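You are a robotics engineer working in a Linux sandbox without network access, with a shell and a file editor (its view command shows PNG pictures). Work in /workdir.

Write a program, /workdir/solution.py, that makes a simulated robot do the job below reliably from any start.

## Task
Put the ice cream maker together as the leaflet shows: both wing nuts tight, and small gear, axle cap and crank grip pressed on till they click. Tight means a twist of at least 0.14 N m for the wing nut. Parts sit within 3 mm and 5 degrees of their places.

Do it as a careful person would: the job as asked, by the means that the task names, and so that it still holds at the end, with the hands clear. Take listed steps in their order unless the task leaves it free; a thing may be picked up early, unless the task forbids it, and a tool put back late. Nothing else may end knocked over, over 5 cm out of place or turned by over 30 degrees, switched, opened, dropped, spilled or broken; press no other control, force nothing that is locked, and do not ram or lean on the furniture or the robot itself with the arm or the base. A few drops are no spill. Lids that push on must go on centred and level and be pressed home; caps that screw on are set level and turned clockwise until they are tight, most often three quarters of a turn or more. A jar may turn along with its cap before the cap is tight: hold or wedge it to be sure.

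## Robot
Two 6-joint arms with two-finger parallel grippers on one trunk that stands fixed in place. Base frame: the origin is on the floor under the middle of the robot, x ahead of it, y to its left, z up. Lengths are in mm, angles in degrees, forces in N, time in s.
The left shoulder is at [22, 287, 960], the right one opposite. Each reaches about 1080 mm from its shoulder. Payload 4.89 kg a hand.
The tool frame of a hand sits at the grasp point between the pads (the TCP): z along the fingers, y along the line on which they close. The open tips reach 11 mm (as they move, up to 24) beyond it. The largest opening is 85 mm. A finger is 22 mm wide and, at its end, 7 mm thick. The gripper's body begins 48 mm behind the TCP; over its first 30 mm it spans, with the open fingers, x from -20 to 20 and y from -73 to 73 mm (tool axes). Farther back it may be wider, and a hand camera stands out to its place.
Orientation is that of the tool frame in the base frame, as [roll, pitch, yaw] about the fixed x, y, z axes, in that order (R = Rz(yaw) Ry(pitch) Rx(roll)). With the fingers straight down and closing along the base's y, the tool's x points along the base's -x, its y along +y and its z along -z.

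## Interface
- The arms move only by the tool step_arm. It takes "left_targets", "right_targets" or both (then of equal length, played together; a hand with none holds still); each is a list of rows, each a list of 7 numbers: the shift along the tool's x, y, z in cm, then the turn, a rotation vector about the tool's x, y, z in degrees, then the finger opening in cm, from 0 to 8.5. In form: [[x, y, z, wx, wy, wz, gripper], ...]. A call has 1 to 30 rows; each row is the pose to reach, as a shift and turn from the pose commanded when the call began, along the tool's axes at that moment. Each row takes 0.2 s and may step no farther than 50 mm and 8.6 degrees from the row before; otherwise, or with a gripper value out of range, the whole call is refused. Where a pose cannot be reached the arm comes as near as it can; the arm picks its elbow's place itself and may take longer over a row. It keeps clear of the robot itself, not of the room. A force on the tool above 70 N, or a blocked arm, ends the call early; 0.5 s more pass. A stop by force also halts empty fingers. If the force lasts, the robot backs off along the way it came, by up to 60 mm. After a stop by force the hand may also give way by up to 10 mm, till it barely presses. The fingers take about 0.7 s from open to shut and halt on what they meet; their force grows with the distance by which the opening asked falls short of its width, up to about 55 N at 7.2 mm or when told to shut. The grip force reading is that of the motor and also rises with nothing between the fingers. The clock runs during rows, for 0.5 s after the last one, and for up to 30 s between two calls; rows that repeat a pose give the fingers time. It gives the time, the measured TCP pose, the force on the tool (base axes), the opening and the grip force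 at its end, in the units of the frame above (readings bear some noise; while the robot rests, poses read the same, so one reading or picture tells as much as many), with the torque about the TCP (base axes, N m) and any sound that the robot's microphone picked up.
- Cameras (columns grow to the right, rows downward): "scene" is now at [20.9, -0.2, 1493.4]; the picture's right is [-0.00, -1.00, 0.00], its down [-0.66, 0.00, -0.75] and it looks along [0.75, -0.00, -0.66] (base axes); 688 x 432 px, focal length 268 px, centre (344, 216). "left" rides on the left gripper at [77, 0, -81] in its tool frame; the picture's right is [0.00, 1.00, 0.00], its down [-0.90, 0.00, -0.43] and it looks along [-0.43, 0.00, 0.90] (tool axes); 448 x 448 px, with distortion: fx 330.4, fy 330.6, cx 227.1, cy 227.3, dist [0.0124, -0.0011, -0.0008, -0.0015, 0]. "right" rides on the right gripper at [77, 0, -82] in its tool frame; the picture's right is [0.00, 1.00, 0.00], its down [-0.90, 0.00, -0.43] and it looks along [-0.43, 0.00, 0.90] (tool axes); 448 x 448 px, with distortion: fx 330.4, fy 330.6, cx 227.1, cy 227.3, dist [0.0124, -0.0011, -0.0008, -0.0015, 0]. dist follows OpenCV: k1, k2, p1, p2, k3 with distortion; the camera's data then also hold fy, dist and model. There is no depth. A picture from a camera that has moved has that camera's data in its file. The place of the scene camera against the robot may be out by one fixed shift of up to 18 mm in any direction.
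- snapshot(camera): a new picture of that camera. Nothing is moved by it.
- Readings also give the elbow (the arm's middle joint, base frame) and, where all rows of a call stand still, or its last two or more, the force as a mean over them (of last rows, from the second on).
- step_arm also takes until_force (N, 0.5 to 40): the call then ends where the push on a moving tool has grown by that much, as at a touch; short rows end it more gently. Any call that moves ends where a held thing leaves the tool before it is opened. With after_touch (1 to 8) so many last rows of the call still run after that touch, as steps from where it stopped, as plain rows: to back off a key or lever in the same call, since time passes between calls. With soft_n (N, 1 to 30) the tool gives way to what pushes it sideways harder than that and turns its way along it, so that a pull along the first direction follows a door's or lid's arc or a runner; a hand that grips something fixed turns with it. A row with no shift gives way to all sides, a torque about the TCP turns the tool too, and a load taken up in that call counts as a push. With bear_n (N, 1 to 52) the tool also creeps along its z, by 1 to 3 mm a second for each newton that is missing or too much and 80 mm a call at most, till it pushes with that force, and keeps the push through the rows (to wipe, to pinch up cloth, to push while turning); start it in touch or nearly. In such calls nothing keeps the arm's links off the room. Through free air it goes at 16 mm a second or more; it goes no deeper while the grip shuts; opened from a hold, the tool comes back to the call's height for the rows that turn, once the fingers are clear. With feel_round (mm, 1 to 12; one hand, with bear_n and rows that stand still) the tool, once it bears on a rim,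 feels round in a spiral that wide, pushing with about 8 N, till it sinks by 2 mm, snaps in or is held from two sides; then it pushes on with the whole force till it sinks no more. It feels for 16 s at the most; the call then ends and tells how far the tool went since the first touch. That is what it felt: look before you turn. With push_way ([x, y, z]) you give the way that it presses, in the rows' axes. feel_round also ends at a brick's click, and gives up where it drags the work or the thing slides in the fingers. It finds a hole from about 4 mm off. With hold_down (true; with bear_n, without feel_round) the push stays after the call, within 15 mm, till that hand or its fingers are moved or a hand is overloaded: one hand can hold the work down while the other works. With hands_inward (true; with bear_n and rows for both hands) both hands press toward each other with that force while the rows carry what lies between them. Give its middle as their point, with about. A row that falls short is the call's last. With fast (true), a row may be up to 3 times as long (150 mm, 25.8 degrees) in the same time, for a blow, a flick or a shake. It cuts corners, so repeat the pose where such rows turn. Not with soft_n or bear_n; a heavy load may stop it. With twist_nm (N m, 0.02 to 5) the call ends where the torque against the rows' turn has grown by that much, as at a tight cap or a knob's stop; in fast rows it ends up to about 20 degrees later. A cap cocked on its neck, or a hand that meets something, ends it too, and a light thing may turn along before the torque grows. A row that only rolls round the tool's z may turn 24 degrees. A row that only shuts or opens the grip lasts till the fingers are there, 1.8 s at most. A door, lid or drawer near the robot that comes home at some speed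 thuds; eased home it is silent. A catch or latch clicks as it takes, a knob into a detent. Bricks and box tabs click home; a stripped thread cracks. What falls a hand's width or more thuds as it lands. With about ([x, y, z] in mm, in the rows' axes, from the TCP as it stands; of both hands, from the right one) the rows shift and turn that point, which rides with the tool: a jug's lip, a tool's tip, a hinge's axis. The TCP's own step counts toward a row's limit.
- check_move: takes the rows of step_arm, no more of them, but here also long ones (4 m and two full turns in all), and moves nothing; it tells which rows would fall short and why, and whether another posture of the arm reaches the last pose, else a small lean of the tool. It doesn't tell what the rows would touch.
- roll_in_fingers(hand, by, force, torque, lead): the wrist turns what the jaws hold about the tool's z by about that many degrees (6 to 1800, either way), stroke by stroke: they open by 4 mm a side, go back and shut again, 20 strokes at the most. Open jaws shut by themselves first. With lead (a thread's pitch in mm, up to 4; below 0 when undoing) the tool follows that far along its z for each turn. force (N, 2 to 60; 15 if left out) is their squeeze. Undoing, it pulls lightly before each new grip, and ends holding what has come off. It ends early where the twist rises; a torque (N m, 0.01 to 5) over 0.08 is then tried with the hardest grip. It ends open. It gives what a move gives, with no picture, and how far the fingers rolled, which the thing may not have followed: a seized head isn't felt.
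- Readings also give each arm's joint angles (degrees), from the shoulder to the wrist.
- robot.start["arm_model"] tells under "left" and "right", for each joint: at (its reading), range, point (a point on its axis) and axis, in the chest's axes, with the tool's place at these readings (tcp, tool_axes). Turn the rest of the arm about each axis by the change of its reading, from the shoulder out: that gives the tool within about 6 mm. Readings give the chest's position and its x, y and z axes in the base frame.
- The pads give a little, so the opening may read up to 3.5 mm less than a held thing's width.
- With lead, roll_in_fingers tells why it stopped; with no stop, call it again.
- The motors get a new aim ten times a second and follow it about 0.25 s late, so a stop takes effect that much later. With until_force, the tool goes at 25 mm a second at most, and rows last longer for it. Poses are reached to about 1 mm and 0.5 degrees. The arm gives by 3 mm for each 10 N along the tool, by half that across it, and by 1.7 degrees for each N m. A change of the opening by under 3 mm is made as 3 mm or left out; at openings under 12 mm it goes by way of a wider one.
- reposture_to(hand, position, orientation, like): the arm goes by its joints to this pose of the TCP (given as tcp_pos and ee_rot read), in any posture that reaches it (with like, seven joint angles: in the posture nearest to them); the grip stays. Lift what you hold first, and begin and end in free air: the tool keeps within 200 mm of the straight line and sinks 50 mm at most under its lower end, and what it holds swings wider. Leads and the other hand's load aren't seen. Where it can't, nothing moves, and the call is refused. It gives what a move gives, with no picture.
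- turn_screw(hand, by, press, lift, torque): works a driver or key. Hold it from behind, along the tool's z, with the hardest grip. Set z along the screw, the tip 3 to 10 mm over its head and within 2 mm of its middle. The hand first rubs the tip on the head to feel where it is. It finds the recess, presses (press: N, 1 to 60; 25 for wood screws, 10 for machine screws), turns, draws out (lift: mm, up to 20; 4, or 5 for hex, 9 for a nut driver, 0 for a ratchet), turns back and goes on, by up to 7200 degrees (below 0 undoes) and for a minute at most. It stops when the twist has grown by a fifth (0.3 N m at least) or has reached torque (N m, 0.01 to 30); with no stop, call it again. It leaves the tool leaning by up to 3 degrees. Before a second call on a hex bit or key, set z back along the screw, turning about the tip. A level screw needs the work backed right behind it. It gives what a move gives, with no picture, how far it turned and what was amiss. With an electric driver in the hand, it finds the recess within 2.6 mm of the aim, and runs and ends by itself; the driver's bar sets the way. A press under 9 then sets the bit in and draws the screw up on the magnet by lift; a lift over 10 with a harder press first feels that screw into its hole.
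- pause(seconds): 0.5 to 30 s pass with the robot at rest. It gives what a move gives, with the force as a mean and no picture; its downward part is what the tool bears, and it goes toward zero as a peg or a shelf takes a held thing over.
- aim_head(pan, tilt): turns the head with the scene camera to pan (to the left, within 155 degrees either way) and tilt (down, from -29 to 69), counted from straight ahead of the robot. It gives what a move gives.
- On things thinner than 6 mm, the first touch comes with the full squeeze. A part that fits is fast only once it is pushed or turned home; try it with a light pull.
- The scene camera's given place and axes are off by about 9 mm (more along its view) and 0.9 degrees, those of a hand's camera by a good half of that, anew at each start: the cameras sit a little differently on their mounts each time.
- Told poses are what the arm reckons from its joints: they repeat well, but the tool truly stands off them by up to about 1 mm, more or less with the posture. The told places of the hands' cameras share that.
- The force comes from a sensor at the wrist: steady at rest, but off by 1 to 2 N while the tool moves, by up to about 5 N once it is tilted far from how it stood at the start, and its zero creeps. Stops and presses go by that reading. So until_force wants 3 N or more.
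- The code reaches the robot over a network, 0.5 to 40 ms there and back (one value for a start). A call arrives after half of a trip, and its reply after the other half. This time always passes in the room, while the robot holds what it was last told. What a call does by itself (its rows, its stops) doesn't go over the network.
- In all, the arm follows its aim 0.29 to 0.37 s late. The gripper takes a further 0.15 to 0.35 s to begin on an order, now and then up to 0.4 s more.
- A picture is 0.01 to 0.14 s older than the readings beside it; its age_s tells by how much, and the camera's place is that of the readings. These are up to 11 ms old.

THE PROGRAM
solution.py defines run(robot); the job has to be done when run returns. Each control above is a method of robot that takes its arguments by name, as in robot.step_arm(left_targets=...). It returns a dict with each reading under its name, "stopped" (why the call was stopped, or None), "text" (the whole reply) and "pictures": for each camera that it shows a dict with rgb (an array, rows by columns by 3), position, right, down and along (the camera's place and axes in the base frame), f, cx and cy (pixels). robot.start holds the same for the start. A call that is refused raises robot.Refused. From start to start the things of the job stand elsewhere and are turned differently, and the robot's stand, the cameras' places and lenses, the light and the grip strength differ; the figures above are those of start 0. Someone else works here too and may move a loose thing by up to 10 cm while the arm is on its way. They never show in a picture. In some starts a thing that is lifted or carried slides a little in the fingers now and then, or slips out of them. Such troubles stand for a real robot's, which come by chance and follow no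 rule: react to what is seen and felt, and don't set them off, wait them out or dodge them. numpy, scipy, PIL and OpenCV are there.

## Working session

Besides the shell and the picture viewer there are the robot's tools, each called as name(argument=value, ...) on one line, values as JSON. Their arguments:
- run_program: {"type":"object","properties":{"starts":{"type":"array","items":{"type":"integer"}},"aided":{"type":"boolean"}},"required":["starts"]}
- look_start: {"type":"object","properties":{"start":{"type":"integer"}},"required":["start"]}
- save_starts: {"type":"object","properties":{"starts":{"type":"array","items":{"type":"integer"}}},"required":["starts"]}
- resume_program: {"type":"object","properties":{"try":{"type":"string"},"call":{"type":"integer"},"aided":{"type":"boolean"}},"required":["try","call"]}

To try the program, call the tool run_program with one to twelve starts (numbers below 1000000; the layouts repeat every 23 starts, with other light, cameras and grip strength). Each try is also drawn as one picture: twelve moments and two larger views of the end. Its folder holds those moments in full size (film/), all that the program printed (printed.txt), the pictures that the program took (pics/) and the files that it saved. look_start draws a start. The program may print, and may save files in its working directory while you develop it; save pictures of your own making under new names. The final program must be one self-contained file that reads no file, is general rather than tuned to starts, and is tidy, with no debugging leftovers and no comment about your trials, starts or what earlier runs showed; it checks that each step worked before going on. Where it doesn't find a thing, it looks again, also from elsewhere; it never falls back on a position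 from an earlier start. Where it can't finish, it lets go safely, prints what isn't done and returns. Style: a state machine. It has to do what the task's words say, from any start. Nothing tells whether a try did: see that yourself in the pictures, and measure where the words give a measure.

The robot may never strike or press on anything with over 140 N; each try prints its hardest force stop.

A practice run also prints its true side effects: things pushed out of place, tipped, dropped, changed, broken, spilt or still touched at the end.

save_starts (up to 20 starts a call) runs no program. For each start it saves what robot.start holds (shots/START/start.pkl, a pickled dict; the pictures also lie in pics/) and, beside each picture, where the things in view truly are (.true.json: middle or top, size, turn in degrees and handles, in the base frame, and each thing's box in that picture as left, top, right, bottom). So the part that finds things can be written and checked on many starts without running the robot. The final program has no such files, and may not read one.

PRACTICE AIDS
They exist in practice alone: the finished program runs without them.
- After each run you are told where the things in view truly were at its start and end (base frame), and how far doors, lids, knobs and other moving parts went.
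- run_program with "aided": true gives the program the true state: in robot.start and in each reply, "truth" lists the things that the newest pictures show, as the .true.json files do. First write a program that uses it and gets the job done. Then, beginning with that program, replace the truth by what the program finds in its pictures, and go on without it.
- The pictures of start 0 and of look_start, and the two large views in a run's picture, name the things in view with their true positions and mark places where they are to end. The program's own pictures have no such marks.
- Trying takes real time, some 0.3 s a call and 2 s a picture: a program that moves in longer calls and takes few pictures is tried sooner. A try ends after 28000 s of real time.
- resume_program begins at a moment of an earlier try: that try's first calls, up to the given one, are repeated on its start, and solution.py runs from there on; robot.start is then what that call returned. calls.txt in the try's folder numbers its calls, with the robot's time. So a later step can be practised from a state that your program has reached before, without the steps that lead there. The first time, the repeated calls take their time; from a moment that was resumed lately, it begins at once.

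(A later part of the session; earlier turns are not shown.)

```bash
cd /workdir && cat src/55_arms.py src/60_space.py src/80_handling.py
```

```text
# ---------------------------------------------------------------- the arms

UPPER_ARM, FOREARM, WRIST_SIDE, WRIST_LINK, HAND = 425.0, 392.0, 134.0, 100.0, 242.0
DOWNWARD = np.diag([-1.0, 1.0, -1.0])
WIDE_OPEN = 85.0
GIVE = np.array([0.15, 0.15, 0.3])  # mm for each N, along the tool's axes


def tool_axes(azimuth, lean):
    """Fingers that lean from straight down toward an azimuth, the camera behind them."""
    return turn(UP, azimuth) @ turn((0, 1, 0), -lean) @ DOWNWARD


def blend(start, end, share):
    spin = Rotation.from_rotvec(share * rotvec(start[:3, :3].T @ end[:3, :3]), degrees=True)
    return frame(start[:3, 3] + share * (end[:3, 3] - start[:3, 3]), start[:3, :3] @ spin.as_matrix())


def gap(one, other):
    """The distance and the angle between two poses."""
    return (np.linalg.norm(one[:3, 3] - other[:3, 3]), np.linalg.norm(rotvec(one[:3, :3].T @ other[:3, :3])))


class Link:
    """The connection to the robot, with its newest readings and the sounds that it has heard."""

    def __init__(self, robot):
        self.robot, self.readings, self.sounds = robot, robot.start, []

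    def step(self, **arguments):
        self.readings = self.listen(self.robot.step_arm(**arguments))
        trace(arguments, self.readings)  #DEV
        return self.readings['stopped']

    def snapshot(self, camera):
        return self.listen(self.robot.snapshot(camera=camera))['pictures'][camera]

    def listen(self, reply):
        self.sounds += [line for line in reply['text'].splitlines() if line.startswith('heard')]
        return reply

    def heard(self, sound):
        return any(sound in line for line in self.sounds)


class Arm:
    """One arm: its kinematics, its plain moves and its camera; aim is the pose last commanded."""

    def __init__(self, link, name):
        self.link, self.name = link, name
        start = link.robot.start
        self.base = np.add(start['chest position'], start['arm_model'][name]['point'][0])
        self.side = np.sign(self.base[1])
        self.aim, self.opening = self.pose, self.width
        self.mount = inverse(self.pose) @ told_pose(start['pictures'][name])
        self.correction = np.eye(4)

    def reading(self, key):
        return np.array(self.link.readings[f'{self.name}_{key}'], float)

    @property
    def pose(self):
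        return frame(self.reading('tcp_pos'), Rotation.from_euler('xyz', self.reading('ee_rot'), True).as_matrix())

    @property
    def width(self):
        return float(self.reading('width'))

    def solve(self, poses):
        """Joint angles for tool poses (NaN out of reach), and the middles of the two wrist housings."""
        x, z, hub = poses[..., :3, 0], poses[..., :3, 2], poses[..., :3, 3] - HAND * poses[..., :3, 2] - self.base
        radius = np.maximum(np.hypot(hub[..., 0], hub[..., 1]), WRIST_SIDE)
        azimuth = np.arctan2(hub[..., 1], hub[..., 0]) + self.side * np.arcsin(WRIST_SIDE / radius)
        out = np.stack([np.cos(azimuth), np.sin(azimuth), 0 * azimuth], -1)
        across = np.cross(UP, out)
        link = unit(np.cross(z, across))
        wrist = hub - WRIST_LINK * link
        far, high = dot(wrist, out), wrist[..., 2]
        bend = (far ** 2 + high ** 2 - UPPER_ARM ** 2 - FOREARM ** 2) / (2 * UPPER_ARM * FOREARM)
        elbow = np.arccos(np.where(abs(bend) <= 1, bend, np.nan))
        shoulder = np.arctan2(far, high) - np.arctan2(FOREARM * np.sin(elbow), UPPER_ARM + FOREARM * bend)
        angles = [-self.side * azimuth, shoulder, elbow,
                  shoulder + elbow + np.arctan2(link[..., 2], dot(link, out)),
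                  np.pi / 2 + self.side * np.arcsin(np.clip(dot(z, across), -1, 1)),
                  self.side * np.arctan2(dot(np.cross(link, x), z), -dot(link, x))]
        housings = np.stack([wrist, wrist + self.side * WRIST_SIDE * across], -2) + self.base
        return np.degrees(np.stack(angles, -1)), housings

    def pose_at(self, angles):
        azimuth, shoulder, elbow, pitch, swivel, roll = np.radians(angles)
        out = np.array([np.cos(azimuth), -self.side * np.sin(azimuth), 0])
        across, rise = np.cross(UP, out), pitch - shoulder - elbow
        link = np.cos(rise) * out + np.sin(rise) * UP
        z = np.sin(swivel) * np.cross(across, link) - self.side * np.cos(swivel) * across
        x = self.side * np.sin(roll) * np.cross(z, link) - np.cos(roll) * link
        place = (self.base - self.side * WRIST_SIDE * across + WRIST_LINK * link + HAND * z
                 + UPPER_ARM * (np.sin(shoulder) * out + np.cos(shoulder) * UP)
                 + FOREARM * (np.sin(shoulder + elbow) * out + np.cos(shoulder + elbow) * UP))
        return frame(place, np.c_[x, np.cross(z, x), z])

    def strain(self, poses):
        """How awkward poses are for the arm: 0 when easy, infinite when out of reach."""
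        _, shoulder, elbow, pitch, swivel, roll = np.moveaxis(self.solve(poses)[0], -1, 0)
        fits = ((elbow > 13) & (elbow < 150) & (shoulder < 100) & (abs(pitch - 105) < 150)
                & (abs(swivel - 90) < 68) & (abs(roll) < 170))
        return np.where(fits, np.maximum(34 - elbow, 0) ** 2 / 300 + (roll / 250) ** 2, np.inf)

    def in_reach(self, pose):
        """A pose, drawn toward the shoulder as far as it takes to reach it."""
        inward = unit((self.base - pose[:3, 3]) * (1, 1, 0))
        poses = np.array([shifted(pose, inward * distance) for distance in range(0, 200, 3)])
        return poses[np.argmax(self.solve(poses)[0][:, 2] > 11)]

    def follow(self, poses, **options):
        """Runs through poses, a row each, and tells why it was stopped, if it was."""
        while poses:
            count = 1
            while count < min(len(poses), 30) and gap(self.aim, poses[count])[1] < 135:
                count += 1
            steps = [inverse(self.aim) @ pose for pose in poses[:count]]
            stopped = self.rows([[*step[:3, 3], *rotvec(step[:3, :3])] for step in steps], **options)
            if stopped or gap(self.aim, poses[count - 1])[0] > 20:
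                return stopped or 'out of reach'
            poses = poses[count:]
        return None

    def rows(self, steps, **options):
        """Runs through shifts and turns from the present aim, along the tool's axes."""
        targets = np.c_[steps, np.full(len(steps), min(self.opening, WIDE_OPEN))] / (10, 10, 10, 1, 1, 1, 10)
        stopped = self.link.step(**{f'{self.name}_targets': targets.tolist()}, **options)
        reached = not stopped and 'out of reach' not in self.link.readings['text']
        self.aim = self.aim @ nudged(np.eye(4), steps[-1], np.zeros(3)) if reached else self.pose
        return stopped

    def line(self, start, end, pace=45.0):
        distance, angle = gap(start, end)
        count = int(max(distance / pace, angle / 7.8)) + 1
        return [blend(start, end, (k + 1) / count) for k in range(count)]

    def arc(self, start, end):
        """The poses along the way by the joints; none where an end is out of reach."""
        first, last = self.solve(np.array([start, end]))[0]
        if np.isnan(first + last).any():
            return None
        fine = [self.pose_at(angles) for angles in np.linspace(first, last, 13)]
        effort = np.cumsum([0] + [max(np.divide(gap(a, b), (44, 7.4))) + 1e-6 for a, b in zip(fine, fine[1:])])
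        shares = np.interp(np.linspace(0, effort[-1], int(effort[-1]) + 2), effort, np.linspace(0, 1, 13))
        return [self.pose_at(first + share * (last - first)) for share in shares[1:]]

    def move(self, pose, pace=45.0, rest=1, **options):
        return self.follow(self.line(self.aim, pose, pace) + [pose] * rest, **options)

    def shift(self, shift, pace, **options):
        return self.move(self.in_reach(shifted(self.aim, shift)), pace, **options)

    def settle(self, pose):
        """Corrects the last bit of a move; the arm goes in whole millimetres."""
        error = (pose - self.pose)[:3, 3]
        if abs(error).max() > 0.7:
            self.move(shifted(self.aim, error.round()))

    def creep(self, pose, pace, force):
        """Moves till the tool touches, and tells how far it stays short; an early touch is tried again."""
        for limit in (force, force + 3):
            if not self.move(pose, pace, until_force=limit) or gap(self.pose, pose)[0] < 4:
                break
        return gap(self.pose, pose)[0]

    def peck(self, aside, lift, depth, force):
        """Lifts the tool, steps aside and lowers it till it touches, to a depth under its present place."""
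        here = shifted(self.aim, UP * (self.pose - self.aim)[2, 3])
        raised, over, low = (shifted(here, shift) for shift in (UP * lift, aside + UP * lift, aside - UP * depth))
        way = self.line(self.aim, raised, 4) * bool(lift) + self.line(raised, over, 4) * bool(np.any(aside))
        return self.follow(way + self.line(over, low, 2.5) + [low], until_force=force)

    def bear(self, force):
        """Moves by as much as the arm gives when the force on the tool changes by so much."""
        return self.rows([[*(force @ self.pose[:3, :3]) * -GIVE, 0, 0, 0]] * 2)

    def roll(self, angle, pace, **options):
        """Sets the opening, then turns about the fingers' axis."""
        angles = np.linspace(0, angle, int(abs(angle) / pace) + 2)
        return self.rows([[0, 0, 0, 0, 0, roll] for roll in angles], **options)

    def grip(self, opening):
        self.opening = max(opening, 0)
        self.rows([np.zeros(6)] * 2)

    def photograph(self):
        picture = self.link.snapshot(self.name)
        picture['n'] = (CALLS[0], self.name, self.width)  #DEV
        return View(picture, told_pose(picture) @ self.correction, self.pose, [(fingers(self.width), self.pose)])

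    def watching(self, spot, distance, azimuth, lean):
        """The tool pose from which the camera looks at a spot; lean is that of its line of sight."""
        camera = turn(UP, azimuth) @ turn((0, 1, 0), -lean) @ np.array([[0, 1, 0], [1, 0, 0], [0, 0, -1]])
        return frame(spot - distance * camera[:, 2], camera) @ inverse(self.mount)
# ---------------------------------------------------------------- room for the hands

SPARE, READY, HOUSING = 11.0, 60.0, 64.0


def backed(tools, distance):
    """Tool poses drawn back along the fingers."""
    return tools @ frame((0, 0, -distance))


def finger_points(opening, length=33):
    tip = fingertip(opening)
    return np.array([(x, side * (opening / 2 + y), tip - back) for back in range(0, length, 8) for side in (-1, 1)
                     for x in np.linspace(-11, 11, 5) for y in np.linspace(0, 13 if back else 7, 3)])


def body_points(opening):
    """Points on the linkage, the body and the camera of a hand."""
    links = [(x, side * y, z) for z in range(-20, -81, -15) for side in (-1, 1) for x in (-20, 0, 20)
             for y in np.linspace(opening / 2 * (z > -48),
                                  np.interp(z, (-65, -20), (62 + 0.13 * opening, opening / 2 + 25)), 4)]
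    barrel = [(x, y, z) for z in range(-85, -250, -22) for x, y in circle(39, 12)]
    return np.vstack([links, barrel, lattice((30, 15, 15), 15) + (68, 0, -98)])


def clearance(relief, tools, points):
    """How high points that ride with the tool stay over a relief, for each of many tool poses."""
    gaps = [np.zeros(0)]
    for start in range(0, len(tools), 1000):
        some = tools[start:start + 1000]
        cloud = points @ some[:, :3, :3].transpose(0, 2, 1) + some[:, None, :3, 3]
        gaps.append((cloud[..., 2] - relief.under(cloud)).min(axis=1))
    return np.concatenate(gaps)


class Space:
    """The room that a relief leaves to the hands; the leaflet and all far from the board count as walls."""

    def __init__(self, relief, board, leaflet):
        cells = np.moveaxis(np.indices((*relief.heights.shape, 1))[..., 0], 0, -1)
        points = CELL * cells + (*relief.corner, 0)
        (x, y, _), (behind, aside, _) = (np.moveaxis(apply(inverse(pose), points), -1, 0) for pose in (board, leaflet))
        walls = np.max([2.5 * (x - 340), 50 * (abs(y) > 500), (1.8 * behind + 10) * (abs(aside) < 215)], axis=0)
        walls = np.minimum(walls, 280) - BOARD_HEIGHT
        self.board = board
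        self.relief = Relief(relief.corner, np.maximum(relief.heights, np.float32(board[2, 3] + walls)))
        self.tight, self.near, self.wide, self.roomy, self.far = map(self.relief.grown, (2, 6, 10, 22, 56))
        bare = (abs(self.relief.heights - board[2, 3]) < 1).astype(np.uint8)
        self.room = Relief(relief.corner, CELL * cv2.distanceTransform(bare, cv2.DIST_L2, 5))

    def wrist_gap(self, arm, tools):
        housings = np.nan_to_num(arm.solve(tools)[1])
        return (housings[..., 2] - self.far.under(housings)).min(axis=-1) - HOUSING

    def strain(self, arm, tools, lift):
        """The price for an arm of reaching tool poses from behind, and of rising from them."""
        poses = np.array([tools, backed(tools, READY), tools + (frame(UP * lift) - np.eye(4))])
        return np.where(self.wrist_gap(arm, tools) > 0, arm.strain(poses).max(axis=0), np.inf)

    def crowding(self, tools, width, sink):
        """The price of how near a hand comes to things about tool poses; fingers may touch down sink too early."""
        fingers, body = finger_points(width + SPARE), body_points(width + SPARE)
        gaps = clearance(self.tight, tools, np.vstack([fingers, finger_points(width, 1)]))
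        prices = 0.4 * np.clip(1 - gaps / 2, 0, 1) + 3 * np.maximum(1 - gaps, 0) / sink
        prices[gaps <= 1 - sink] = np.inf
        checks = [(self.wide, body, 0, 3, 12), (self.near, fingers, 0, -999, 1), (self.near, fingers, READY / 2, 1, 5),
                  (self.near, fingers, READY, 1, 5), (self.wide, body, READY, 4, 12)]
        for relief, points, back, least, ample in checks:
            alive = np.isfinite(prices)
            gaps = clearance(relief, backed(tools[alive], back), points)
            prices[alive] += np.where(gaps > least, 0.4 * np.clip(1 - gaps / ample, 0, 1), np.inf)
        return prices

    def passable(self, arm, tools, points):
        """Which tool poses leave enough room for free travel."""
        return (clearance(self.roomy, tools, points) > 14) & (self.wrist_gap(arm, tools) > 5)

    def shown(self, spots, eyes):
        """For each eye, the share of the spots that it can see."""
        rays = unit(eyes[:, None] - spots)[:, :, None] * np.arange(14, 220, 3)[:, None] + spots[:, None]
        return np.all(rays[..., 2] > self.relief.under(rays), axis=2).mean(axis=1)

    def free_spots(self, count):
        """Spots on the mat with room around them, well apart."""
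        spots = apply(self.board, lattice((150, 420, 0), 6))
        score, chosen = np.minimum(self.room.under(spots), 85) - abs(spots[:, 1]) / 30, []
        for _ in range(count):
            chosen.append(spots[np.argmax(score)])
            score[np.linalg.norm(spots - chosen[-1], axis=1) < 110] = -np.inf
        return chosen
# ---------------------------------------------------------------- moving among the things

# Views of half the board: the spot against the board's middle, the distance, the azimuth and the lean.
SURVEY = [(35, 10, 340, -15, 44), (75, 90, 370, -55, 28), (-85, 110, 350, -10, 15), (85, 260, 380, 5, 36),
          (-85, 290, 360, 45, 18), (55, 400, 360, -40, 25), (-55, 410, 350, -5, 12)]
LIFTS = (0, 20, 40, 65, 90, 120, 150, 190, 240)


class Trouble(Exception):
    """Something did not go as planned; onward is the state to go on with, if that is not the usual one."""

    def __init__(self, message, onward=None):
        super().__init__(message)
        self.onward = onward


class Crew:
    """Both arms at the table: they travel clear of things and of each other, and find places to look from."""

    def __init__(self, robot):
        self.link = Link(robot)
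        self.arms = [Arm(self.link, name) for name in ('left', 'right')]
        self.scene = None

    def space(self, *but):
        return Space(self.scene.relief(*but), self.scene.board, self.scene.leaflet)

    def other(self, arm):
        return self.arms[arm is self.arms[0]]

    def airspace(self):
        """The room for free travel; while something is missing, it may stand anywhere."""
        relief = self.scene.relief()
        if missing := self.scene.missing():
            height = max(np.ptp(thing.shape.vertices[:, 2]) for thing in missing) + 5
            relief = relief.with_points(apply(self.scene.board, lattice((200, 470, 0), CELL) + UP * height))
        return Space(relief, self.scene.board, self.scene.leaflet)

    def route(self, arm, goal, opening):
        """The lowest clear way to a goal: straight up, over by the joints, straight down."""
        space, start = self.airspace(), arm.aim
        loads = [apply(thing.held, thing.shape.skin(200)) for thing in self.scene.things if thing.held is not None]
        hand = [part(width) for part in (finger_points, body_points) for width in (arm.width, opening)]
        points, ends = np.vstack(hand + loads), []
        for pose in (start, goal):
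            raised = np.array([arm.in_reach(shifted(pose, UP * lift)) for lift in LIFTS])
            clear = np.flatnonzero(space.passable(arm, raised, points))
            ends.append([(LIFTS[k], raised[1:k + 1], raised[k]) for k in clear])
        for (_, up, high), (_, down, over) in sorted(itertools.product(*ends), key=lambda two: two[0][0] + two[1][0]):
            arc = arm.arc(high, over)
            if arc and space.passable(arm, np.array(arc), points).all():
                rise, fall = ([pose for a, b in zip(way, way[1:]) for pose in arm.line(a, b)]
                              for way in ([start, *up], [*down[::-1], goal]))
                return rise, arc, fall
        raise Trouble('there is no clear way')

    def travel(self, arm, goal, opening=None):
        """Takes a hand to a pose, and changes its opening on the way; the other hand makes room."""
        self.park(self.other(arm))
        self.go(arm, goal, opening)

    def go(self, arm, goal, opening):
        rise, arc, fall = self.route(arm, goal, arm.width if opening is None else opening)
        stopped = arm.follow(rise)
        arm.opening = arm.opening if opening is None else opening
        stopped = stopped or arm.follow(arc + arc[-1:] * bool(fall) + fall + [goal] * 2)
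        if max(gap(arm.pose, goal)) > 2:
            arm.aim = arm.pose
        if stopped and 'left the tool' in stopped:
            raise Trouble('the part has slipped out of the hand')
        if stopped or gap(arm.pose, goal)[0] > 12:
            raise Trouble('the move was cut short')

    def park(self, *arms):
        for arm in arms:
            place = frame((520, 500 * arm.side, 1030), DOWNWARD)
            if gap(arm.pose, place)[0] > 40:
                self.go(arm, place, None)

    def survey(self, arm, shift):
        """Pictures of an arm's half of the board."""
        views = []
        for x, y, distance, azimuth, lean in SURVEY:
            spot = self.scene.board[:3, 3] + (x + shift, arm.side * (y + shift), 0)
            self.travel(arm, arm.in_reach(arm.watching(spot, distance, arm.side * (azimuth + shift), lean)), WIDE_OPEN)
            views.append(arm.photograph())
        return views

    def views_of(self, spot, radius, count, *but, arm=None, best_lean=34):
        """Pictures of a spot from several sides, as near as a thing of that radius allows."""
        arm = arm or min(self.arms, key=lambda arm: np.linalg.norm(arm.base - spot))
        choices = np.array(list(itertools.product((0, 35, 80, 150), range(-120, 121, 20), (10, 22, 34, 46, 58))))
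        tools = np.array([arm.watching(spot, 175 + 1.3 * radius + more, heading(spot - arm.base) + azimuth, lean)
                          for more, azimuth, lean in choices])
        eyes = (tools @ arm.mount)[:, :3, 3]
        points = np.vstack([finger_points(WIDE_OPEN), body_points(WIDE_OPEN)])
        shown = self.space(*but).shown(spot + lattice((1, 1, 0), 1) * min(0.6 * radius, 20), eyes)
        prices = arm.strain(tools) + choices[:, 0] / 70 + abs(choices[:, 2] - best_lean) / 30 + 4 * (1 - shown)
        prices[~self.airspace().passable(arm, tools, points)] = np.inf
        views = []
        while len(views) < count and np.isfinite(prices.min()):
            best = np.argmin(prices + abs(arm.solve(tools)[0][:, 5] - arm.solve(arm.pose)[0][5]) / 150)
            self.travel(arm, tools[best], WIDE_OPEN)
            views.append(arm.photograph())
            apart = np.degrees(np.arccos(np.clip(unit(eyes - spot) @ unit(eyes[best] - spot), -1, 1)))
            prices += 4 * np.maximum(1 - apart / 42, 0)
        return views
```

```bash
cd /workdir && cat src/70_planning.py src/25_parts.py src/00_head.py src/05_dev.py src/99_dev.py
```

```text
# ---------------------------------------------------------------- planning grasps

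DETOUR, HOVER = 3.0, 138.0

# Tool poses in a part's frame that meet the same width; only exact ones serve to build the part in.
Grasps = namedtuple('Grasps', 'poses prices width exact')
# One carrying of a part from a start: to a landing on the mat, or without one into the machine.
Hop = namedtuple('Hop', 'price arm start grasp width landing')


def pinches(spot, width, depths, most_lean=56, azimuths=(0,), asides=(-7, -4, 0, 4, 7), floor=-99, price=0, exact=True):
    """Grasps that have a spot of a part so deep behind the fingers' ends, and keep these over a floor."""
    poses, prices, tip = [], [], fingertip(width)
    for azimuth, lean in itertools.product(azimuths, range(-most_lean, most_lean + 1, 8)):
        axes = tool_axes(azimuth, lean)
        for depth, aside in itertools.product(depths, asides):
            pose = frame(spot - axes @ (aside, 0, tip - depth), axes)
            if apply(pose, [(-11, 0, tip), (11, 0, tip)])[:, 2].min() > floor:
                poses.append(pose)
                prices.append(price + 3 / depth + (aside / 9) ** 2)
    return Grasps(np.array(poses), np.array(prices), width, exact)


def wing_pinches():
    """Grasps on the two edges of one wing of a lying nut."""
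    across, _, along = turn((0, 1, 0), 25).T
    poses, prices = [], []
    for side, pitch, depth, flip in itertools.product((-1, 1), range(-8, 33, 8), (3, 4.5), (0, 180)):
        axes = np.c_[along, side * across, (0, side, 0)] @ turn((0, 1, 0), pitch)
        poses.append(frame(12.5 * along + 5.3 * across - axes @ (-11, 0, fingertip(9) - depth), axes @ turn(UP, flip)))
        prices.append(3 / depth + abs(pitch) / 20)
    return Grasps(np.array(poses), np.array(prices), 9.2, False)


def closings(points):
    """Where level jaws would hold points given in their axes: the tool's places, the widths and the prices."""
    x, y, z = points.T
    sideways, ahead = (a.reshape(-1, 1) for a in np.meshgrid(np.linspace(x.min() - 5, x.max() + 5, 13),
                                                             z.min() + np.linspace(3, min(np.ptp(z), 38), 8)))
    inner, outer = ((abs(x - sideways) < 11 + margin) & (z < ahead + margin) for margin in (-1.5, 1.5))

    def ends(covered, values):
        return np.array([np.where(covered, sign * values, -99).max(axis=1) for sign in (1, -1)])

    both = ends(outer, y)
    widths = both.sum(axis=0)
    twist = np.max([widths - ends(outer, y + 0.06 * lever).sum(axis=0) for lever in (x, -x, z, -z)], axis=0) / 0.06
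    good = ((both - ends(inner, y)).max(axis=0) < 0.7) & (widths > 5) & (widths < 80) & (twist < 0.22 * widths)
    places = np.c_[sideways, (both[0] - both[1]) / 2, ahead[:, 0] - fingertip(widths)][good]
    return places, widths[good], 3 + abs(places[:, 0]) / 15 + 5 * np.maximum(twist, 0)[good] / widths[good]


def improvised(space, arms, shape, pose):
    """Rough grasps that suit a part just as it lies."""
    skin = apply(pose, shape.skin(len(shape.skin()) // 6 + 600))
    middle, found = skin.mean(axis=0), []
    for azimuth, lean, skew in itertools.product(range(0, 180, 10), range(-48, 49, 12), (-12, 0, 12)):
        axes = tool_axes(azimuth, lean) @ turn((1, 0, 0), skew)
        for place, width, price in zip(*closings((skin - middle) @ axes)):
            found += [(frame(middle + axes @ place, axes * flip), price, 2 * np.ceil(width / 2))
                      for flip in ((1, 1, 1), (-1, -1, 1))]
    for width in sorted({width for _, _, width in found}):
        tools, prices = map(np.array, zip(*[(tool, price) for tool, price, met in found if met == width]))
        totals = prices + tool_prices(space, arms, tools, width, 'take').min(axis=0)
        best = np.argsort(totals)[:min(25, np.isfinite(totals).sum())]
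        if len(best):
            yield Grasps(inverse(pose) @ tools[best], prices[best], width, False)


ROUND = range(0, 360, 15)
GRASPS = {
    'can': [pinches((0, 40.5, 78), 4.5, (12, 16), 32, asides=(0,), floor=0),
            pinches((0, 40.5, 78), 4.5, (10,), asides=(0,), price=3, exact=False)],
    'dasher': [pinches((0, 0, 110), 9.6, (7,), 48, ROUND[:12], (0,)),
               pinches((0, 0, 106), 9.6, (2, 3, 4), 72, price=2)],
    'cover': [pinches((0, 0, 17.5), 23.6, (2, 3, 4.5), floor=12)],
    'bridge': [pinches((AXLE_X, 0, 27), 9.4, (8,), 48, ROUND, (0,), 10.5),
               *[pinches((0, y, 4.5), 28, (3, 5), 24, (-90, 90), price=0.5) for y in (-40, 40)],
               pinches((60, 0, 4.35), 26.5, (8,), 176, asides=(0,), price=3, exact=False)],
    'nut': [pinches((0, 0, 5), 14, (2, 3, 4), 32), wing_pinches(),
            pinches((0, 0, 14), 2.7, (2.5, 4), 16, floor=9.2, price=1),
            pinches((0, 0, 12.2), 33, (2, 3), 176, (90,), (-5, 0, 5), price=4, exact=False)],
    'bush': [pinches((0, 0, 12.5), 24, (2, 3, 4.5, 7), 176)],
    'spacer': [pinches((0, 0, 5), 24, (2, 3, 4), 120)],
    'gear': [pinches((0, 0, 5.5), 34.3, (2, 3, 4)), pinches((0, 0, 5), 34.3, (4,), 176, price=2, exact=False),
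             pinches((0, 0, 5), 35.5, (4,), 64, (90,), price=3, exact=False)],
    'wheel': [pinches((PIN_X, 0, 23), 7.8, (5, 8), 48, ROUND, (0,), 11.5)],
    'cap': [pinches((0, 0, 7.5), 18.2, (2, 3, 4.5, 6), 176)],
    'grip': [pinches((0, 0, 27), 22.6, (5, 8), 176)],
}

# Grasps on the left end of the bridge from outside, the lower the better.
BRIDGE_END = pinches((0, STUD_Y, 3), 53.4, (6,), 64, (-90,), (0,))
BRIDGE_END = BRIDGE_END._replace(prices=-5 * BRIDGE_END.poses[:, 2, 2] + 9 * (BRIDGE_END.poses[:, 1, 2] > 0))

# How a part may be let go on the mat, and how it then rests.
SET_DOWNS = {
    **{name: [(STANDING, STANDING)] for name in GRASPS},
    **{name: [(STANDING, STANDING), (KINDS[name].rests[-1],) * 2] for name in ('bush', 'cap', 'grip')},
    'dasher': [(lying(90, 90), lying(90, 90))],
    'bridge': [(STANDING, STANDING), (turn((0, 1, 0), -42), STANDING)],
    'gear': [(STANDING, STANDING), (lying(62, 90), STANDING)],
    'nut': [(STANDING, STANDING), (lying(24), STANDING), (lying(88), lying(90))],
}


def alike(pose, period):
    """The poses that differ from a pose by a turn about its axis; a round part's first has its x level."""
    start = 0 if period else heading(pose[2, :2]) + 90
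    return np.array([pose @ frame(rotation=turn(UP, start + angle)) for angle in range(0, 360, period or 15)])


def posture_price(tools, building):
    """Upright hands with level jaws are best; for building in, the camera should look straight down."""
    lean, skew = np.degrees(np.arccos(np.clip(-tools[:, 2, 2], -1, 1))), tools[:, 2, 1]
    sight = unit(tools[:, :3, :3] @ (-77, 0, 105))[:, 2]
    return np.where(lean < 72, (lean / 60) ** 2 + 6 * skew ** 2 + building * 1.5 * (1 - sight ** 2), np.inf)


def tool_prices(space, arms, tools, width, purpose, lift=READY):
    """For each arm the prices of tool poses that are to take a part, to leave it or to build it in."""
    prices = np.tile(posture_price(tools, purpose == 'build'), (len(arms), 1))
    alive = np.isfinite(prices[0])
    prices[:, alive] += [space.strain(arm, tools[alive], lift) for arm in arms]
    alive = np.isfinite(prices).any(axis=0)
    prices[:, alive] += space.crowding(tools[alive], width, 9 if purpose == 'leave' else 1.5)
    return prices


def grasp_prices(space, arms, families, poses, purpose, lift=READY):
    """For each arm, each of a part's alike poses and each grasp, the price of holding the part so."""
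    tables = []
    for family in families:
        tools = (poses[:, None] @ family.poses).reshape(-1, 4, 4)
        prices = tool_prices(space, arms, tools, family.width, purpose, lift).reshape(len(arms), len(poses), -1)
        tables.append(prices + family.prices / 2 + (np.inf if purpose == 'build' and not family.exact else 0))
    return np.concatenate(tables, axis=2)


def landings(space, kind, rotation):
    """The ways to set a part down on the mat, each as its pose when let go and its pose at rest."""
    ways = [(let_go, rest) for let_go, rest in SET_DOWNS[kind.name]
            if abs(let_go - rotation)[2, 2] < abs(rest - rotation)[2, 2] + 0.05]
    rest = min(kind.rests, key=lambda rest: angle_between(rest[2], rotation[2]))
    unlisted = min(abs(let_go[2, 2] - rotation[2, 2]) for let_go, _ in ways) > 0.2
    if unlisted and kind.name != 'dasher' and rest[2] @ rotation[2] > 0.1:
        level = turn(UP, -heading(rotation[:, 0])) @ rotation
        ways = [*ways, (level, swing(level @ rest[2], UP) @ level)]
    for spot, (let_go, rest) in itertools.product(space.free_spots(5), ways):
        for yawed in headings(kind, let_go, 30):
            way = [resting(kind.shape, turn_, spot, space.board[2, 3]) for turn_ in (yawed, yawed @ let_go.T @ rest)]
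            if space.room.under(apply(way[0], kind.shape.skin(150))).min() > 8:
                yield way


def cheapest_hop(space, arms, thing, families, ways, goals, lift):
    """The first hop of the cheapest chain of hops over the given landings into the machine."""
    def prices(pose, purpose):
        return grasp_prices(space, arms, families, alike(pose, thing.kind.period), purpose)

    starts, take = alike(thing.pose, thing.kind.period), prices(thing.pose, 'take')
    poses = np.concatenate([family.poses for family in families])
    for failed in thing.failed_grasps:
        take += 2 * (abs((starts[:, None] @ poses - failed) / (0.2, 0.2, 0.2, 6)).max(axis=(2, 3)) < 1)
    ends = grasp_prices(space, arms, families, goals, 'build', lift).min(axis=1)[None]
    if ways:
        leave, retake = (np.array([prices(way[k], purpose).min(axis=1) for way in ways])
                         for k, purpose in enumerate(('leave', 'take')))
        for _ in range(3):
            onward = (retake + ends.min(axis=0)).min(axis=(1, 2), keepdims=True)
            ends = np.concatenate([ends[:1], leave + DETOUR + onward])
    totals = take.min(axis=1) + ends
    end, arm, grasp = np.unravel_index(np.argmin(totals), totals.shape)
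    start = starts[np.argmin(take[arm, :, grasp])]
    width = [family.width for family in families for _ in family.prices][grasp]
    return Hop(totals.min(), arms[arm], start, poses[grasp], width, ways[end - 1] if end else None)


def plan_hop(space, arms, thing, goals, lift):
    """How to carry a loose part next: straight in if that is easy, else by way of the mat."""
    families = GRASPS[thing.kind.name]
    hop = cheapest_hop(space, arms, thing, families, [], goals, lift)
    if hop.price > DETOUR + 2.5:
        ways = list(landings(space, thing.kind, thing.pose[:3, :3]))
        hop = cheapest_hop(space, arms, thing, families, ways, goals, lift)
        if hop.price > 5 * DETOUR:
            rough = improvised(space, arms, thing.shape, alike(thing.pose, thing.kind.period)[0])
            hop = cheapest_hop(space, arms, thing, [*families, *rough], ways, goals, lift)
    return hop
# ---------------------------------------------------------------- the kinds of parts

# Colours as logarithms against the mat's: middle and spread of red - green, blue - green and green.
COLOURS = {
    'mat': ((0.0, 0.0, -0.1), (0.04, 0.04, 0.3)),
    'white': ((0.16, 0.11, 0.05), (0.04, 0.05, 0.28)),
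    'dark': ((0.22, 0.04, -1.0), (0.07, 0.09, 0.4)),
    'wood': ((0.34, -0.1, 0.05), (0.05, 0.09, 0.13)),
    'tan': ((0.41, -0.26, -0.15), (0.04, 0.1, 0.17)),
    'yellow': ((0.28, -0.26, 0.08), (0.04, 0.13, 0.12)),
    'brass': ((0.33, -0.75, -0.35), (0.1, 0.28, 0.3)),
    'orange': ((0.9, -0.9, -1.1), (0.12, 0.4, 0.45)),
    'red': ((0.95, 0.08, -0.55), (0.3, 0.1, 0.5)),
    'teal': ((-0.45, 0.16, -0.1), (0.2, 0.06, 0.3)),
}

# A kind shows its colours best at level above the ground, and looks the same after a turn by period
# about its axis (0: after any turn). Its rests are the ways in which it can lie, as turns from standing;
# after a fall, it may also lie in one of its tumbles. Its mark is a detail that counts extra in a fit.
Kind = namedtuple('Kind', 'name shape colours level period rests tumbles mark', defaults=((), None))
STANDING, UPSIDE_DOWN = np.eye(3), turn((1, 0, 0), 180)


def lying(tilt, roll=0):
    return turn((1, 0, 0), tilt) @ turn(UP, roll)


KINDS = {kind.name: kind for kind in [
    Kind('tub', TUB, ['orange'], 50, 180, [STANDING]),
    Kind('can', CAN, ['white', 'dark'], 78, 0, [STANDING], [lying(90)], CAN_MARK),
    Kind('dasher', DASHER, ['white'], 40, 180, [STANDING], [lying(90, 90)]),
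    Kind('cover', COVER, ['white'], 7, 0, [STANDING]),
    Kind('bridge', BRIDGE, ['teal'], 14, 360, [STANDING], [turn((0, 1, 0), 42), turn((0, 1, 0), 200)], BRIDGE_MARK),
    Kind('wheel', WHEEL, ['red'], 8, 360, [STANDING], mark=WHEEL_MARK),
    Kind('gear', GEAR, ['yellow', 'brass'], 8, 36, [STANDING], [lying(90)]),
    Kind('bush', BUSH, ['yellow', 'brass'], 12, 0, [STANDING, UPSIDE_DOWN, lying(70), lying(90)]),
    Kind('spacer', SPACER, ['dark'], 8, 0, [STANDING, lying(90)]),
    Kind('cap', CAP, ['white'], 11, 0, [STANDING, lying(90)], [UPSIDE_DOWN]),
    Kind('grip', GRIP, ['wood', 'tan'], 15, 0, [STANDING, lying(86)]),
    Kind('nut', NUT, ['yellow', 'brass'], 7, 180,
         [STANDING, lying(90), lying(90, 17), lying(90, -17), lying(121), lying(148)], [UPSIDE_DOWN]),
]}

# The leaflet's steps. A part's seat is where its foot ends up in the tub's frame; before it is fastened
# it stands proud of that. On the way down it passes gates: each is the part that it has to be centred
# on, and the height at which they meet. A press fit takes a force of up to press.
Step = namedtuple('Step', 'title name seat gates proud press', defaults=(0, 0))
STEPS = [
    Step('cream can', 'can', (0, 0, 12), [('tub', 20)]),
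    Step('dasher', 'dasher', (0, 0, 15), [('can', 90), ('can', 20)]),
    Step('can cover', 'cover', (0, 0, 84), [('dasher', 136), ('can', 90)]),
    Step('gear bridge', 'bridge', (0, 0, 108), [('tub', 130)]),
    Step('left wing nut', 'nut', (0, STUD_Y, 117), [('bridge', 130)], 6),
    Step('right wing nut', 'nut', (0, -STUD_Y, 117), [('bridge', 130)], 6),
    Step('flanged bush', 'bush', (0, 0, 109.5), [('dasher', 136), ('bridge', 116.7)]),
    Step('wheel spacer', 'spacer', (AXLE_X, 0, 117), [('bridge', 147)]),
    Step('small gear', 'gear', (0, 0, 126), [('bridge', 136)], 1, 62),
    Step('crank wheel', 'wheel', (AXLE_X, 0, 126), [('bridge', 147), ('gear', 136)]),
    Step('axle cap', 'cap', (AXLE_X, 0, 137), [('bridge', 147)], 1, 54),
    Step('crank grip', 'grip', (AXLE_X + PIN_X, 0, 136), [('wheel', 156)], 3, 32),
]
"""Puts the ice cream maker together with two arms.

The hand cameras survey the table, calibrate themselves from these pictures and find the parts by
fitting models to their outlines. A state machine then takes the parts in the leaflet's order: it
looks closely, plans a grasp, stands the part up first where need be, lines it up by sight, feels it
into place, screws or presses it fast and checks the result. Lengths are in mm, angles in degrees.
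"""
import itertools
from collections import Counter, namedtuple
from operator import itemgetter

import cv2
import numpy as np
from scipy.spatial.transform import Rotation

first = itemgetter(0)
LOG, NOTES, CALLS, TRUTH = [], [], [0, 0.0], {}  #DEV
def log(*a): LOG.append(' '.join(str(x.round(2) if isinstance(x, np.ndarray) else round(float(x), 2) if isinstance(x, float) else x) for x in a))  #DEV
def show(p): return '%s tilt %.1f yaw %.1f' % (p[:3, 3].round(1), tilt_of(p), heading(p[:3, 0]))  #DEV
def describe(t): return '%s tilt %.1f yaw %.1f roll %.0f' % (t.middle.round(1), tilt_of(t.pose), heading(t.pose[:3, 0]), np.degrees(np.arcsin(t.pose[2, 0])))  #DEV
def note(tag, views, items): NOTES.append((len(LOG), tag, [(v.picture.get('n'), v.pose, v.tool, [(s.vertices.astype('f4'), s.faces.astype('i2'), p) for s, p in v.hand]) for v in views], [(s.vertices.astype('f4'), s.faces.astype('i2'), p) for s, p in items])); LOG[-1] += ' #%d' % (len(NOTES) - 1)  #DEV
def trace(a, r): h = 'left' if 'left_targets' in a else 'right'; LOG.append('    . %d [%s] %s n%d %s p%s F%s T%s w%s %s %s' % (CALLS[0], r['time'], h[0], len(a[h + '_targets']), {k: v for k, v in a.items() if 'targets' not in k} or '', r[h + '_tcp_pos'], r[h + '_wrist_force'], r[h + '_ft_torque'], r[h + '_width'], (r['stopped'] or '')[8:110], [l for l in r['text'].splitlines() if l.startswith('heard')] or ''))  #DEV
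np.set_printoptions(suppress=True, linewidth=200)  #DEV
def truth(thing): LOG.append('    truth ' + '; '.join('%s %s yaw %s tilt %s z %s' % (t['name'], t['centre'], t['yaw'], t['tilt'], t['foot_top_z']) for t in TRUTH.get('now') or [] if t['name'].endswith((thing.kind.name, 'tub'))))  #DEV
class Counted:  #DEV
    def __init__(s, r): s.r, s.start, s.Refused = r, r.start, r.Refused  #DEV
    def __getattr__(s, k):  #DEV
        def call(**a):  #DEV
            o = getattr(s.r, k)(**a); CALLS[0] += 1  #DEV
            if k == 'snapshot': TRUTH['now'] = o.get('truth')  #DEV
            return o  #DEV
        return call  #DEV
def run(robot):  #DEV
    import pickle, traceback, time  #DEV
    job = Assembly(Counted(robot)); t0 = time.process_time()  #DEV
    try: job.run()  #DEV
    except Exception: LOG.append(traceback.format_exc()); print(LOG[-1][-600:])  #DEV
    open('log.txt', 'w').write('\n'.join(LOG)); pickle.dump(NOTES, open('notes.pkl', 'wb'))  #DEV
```

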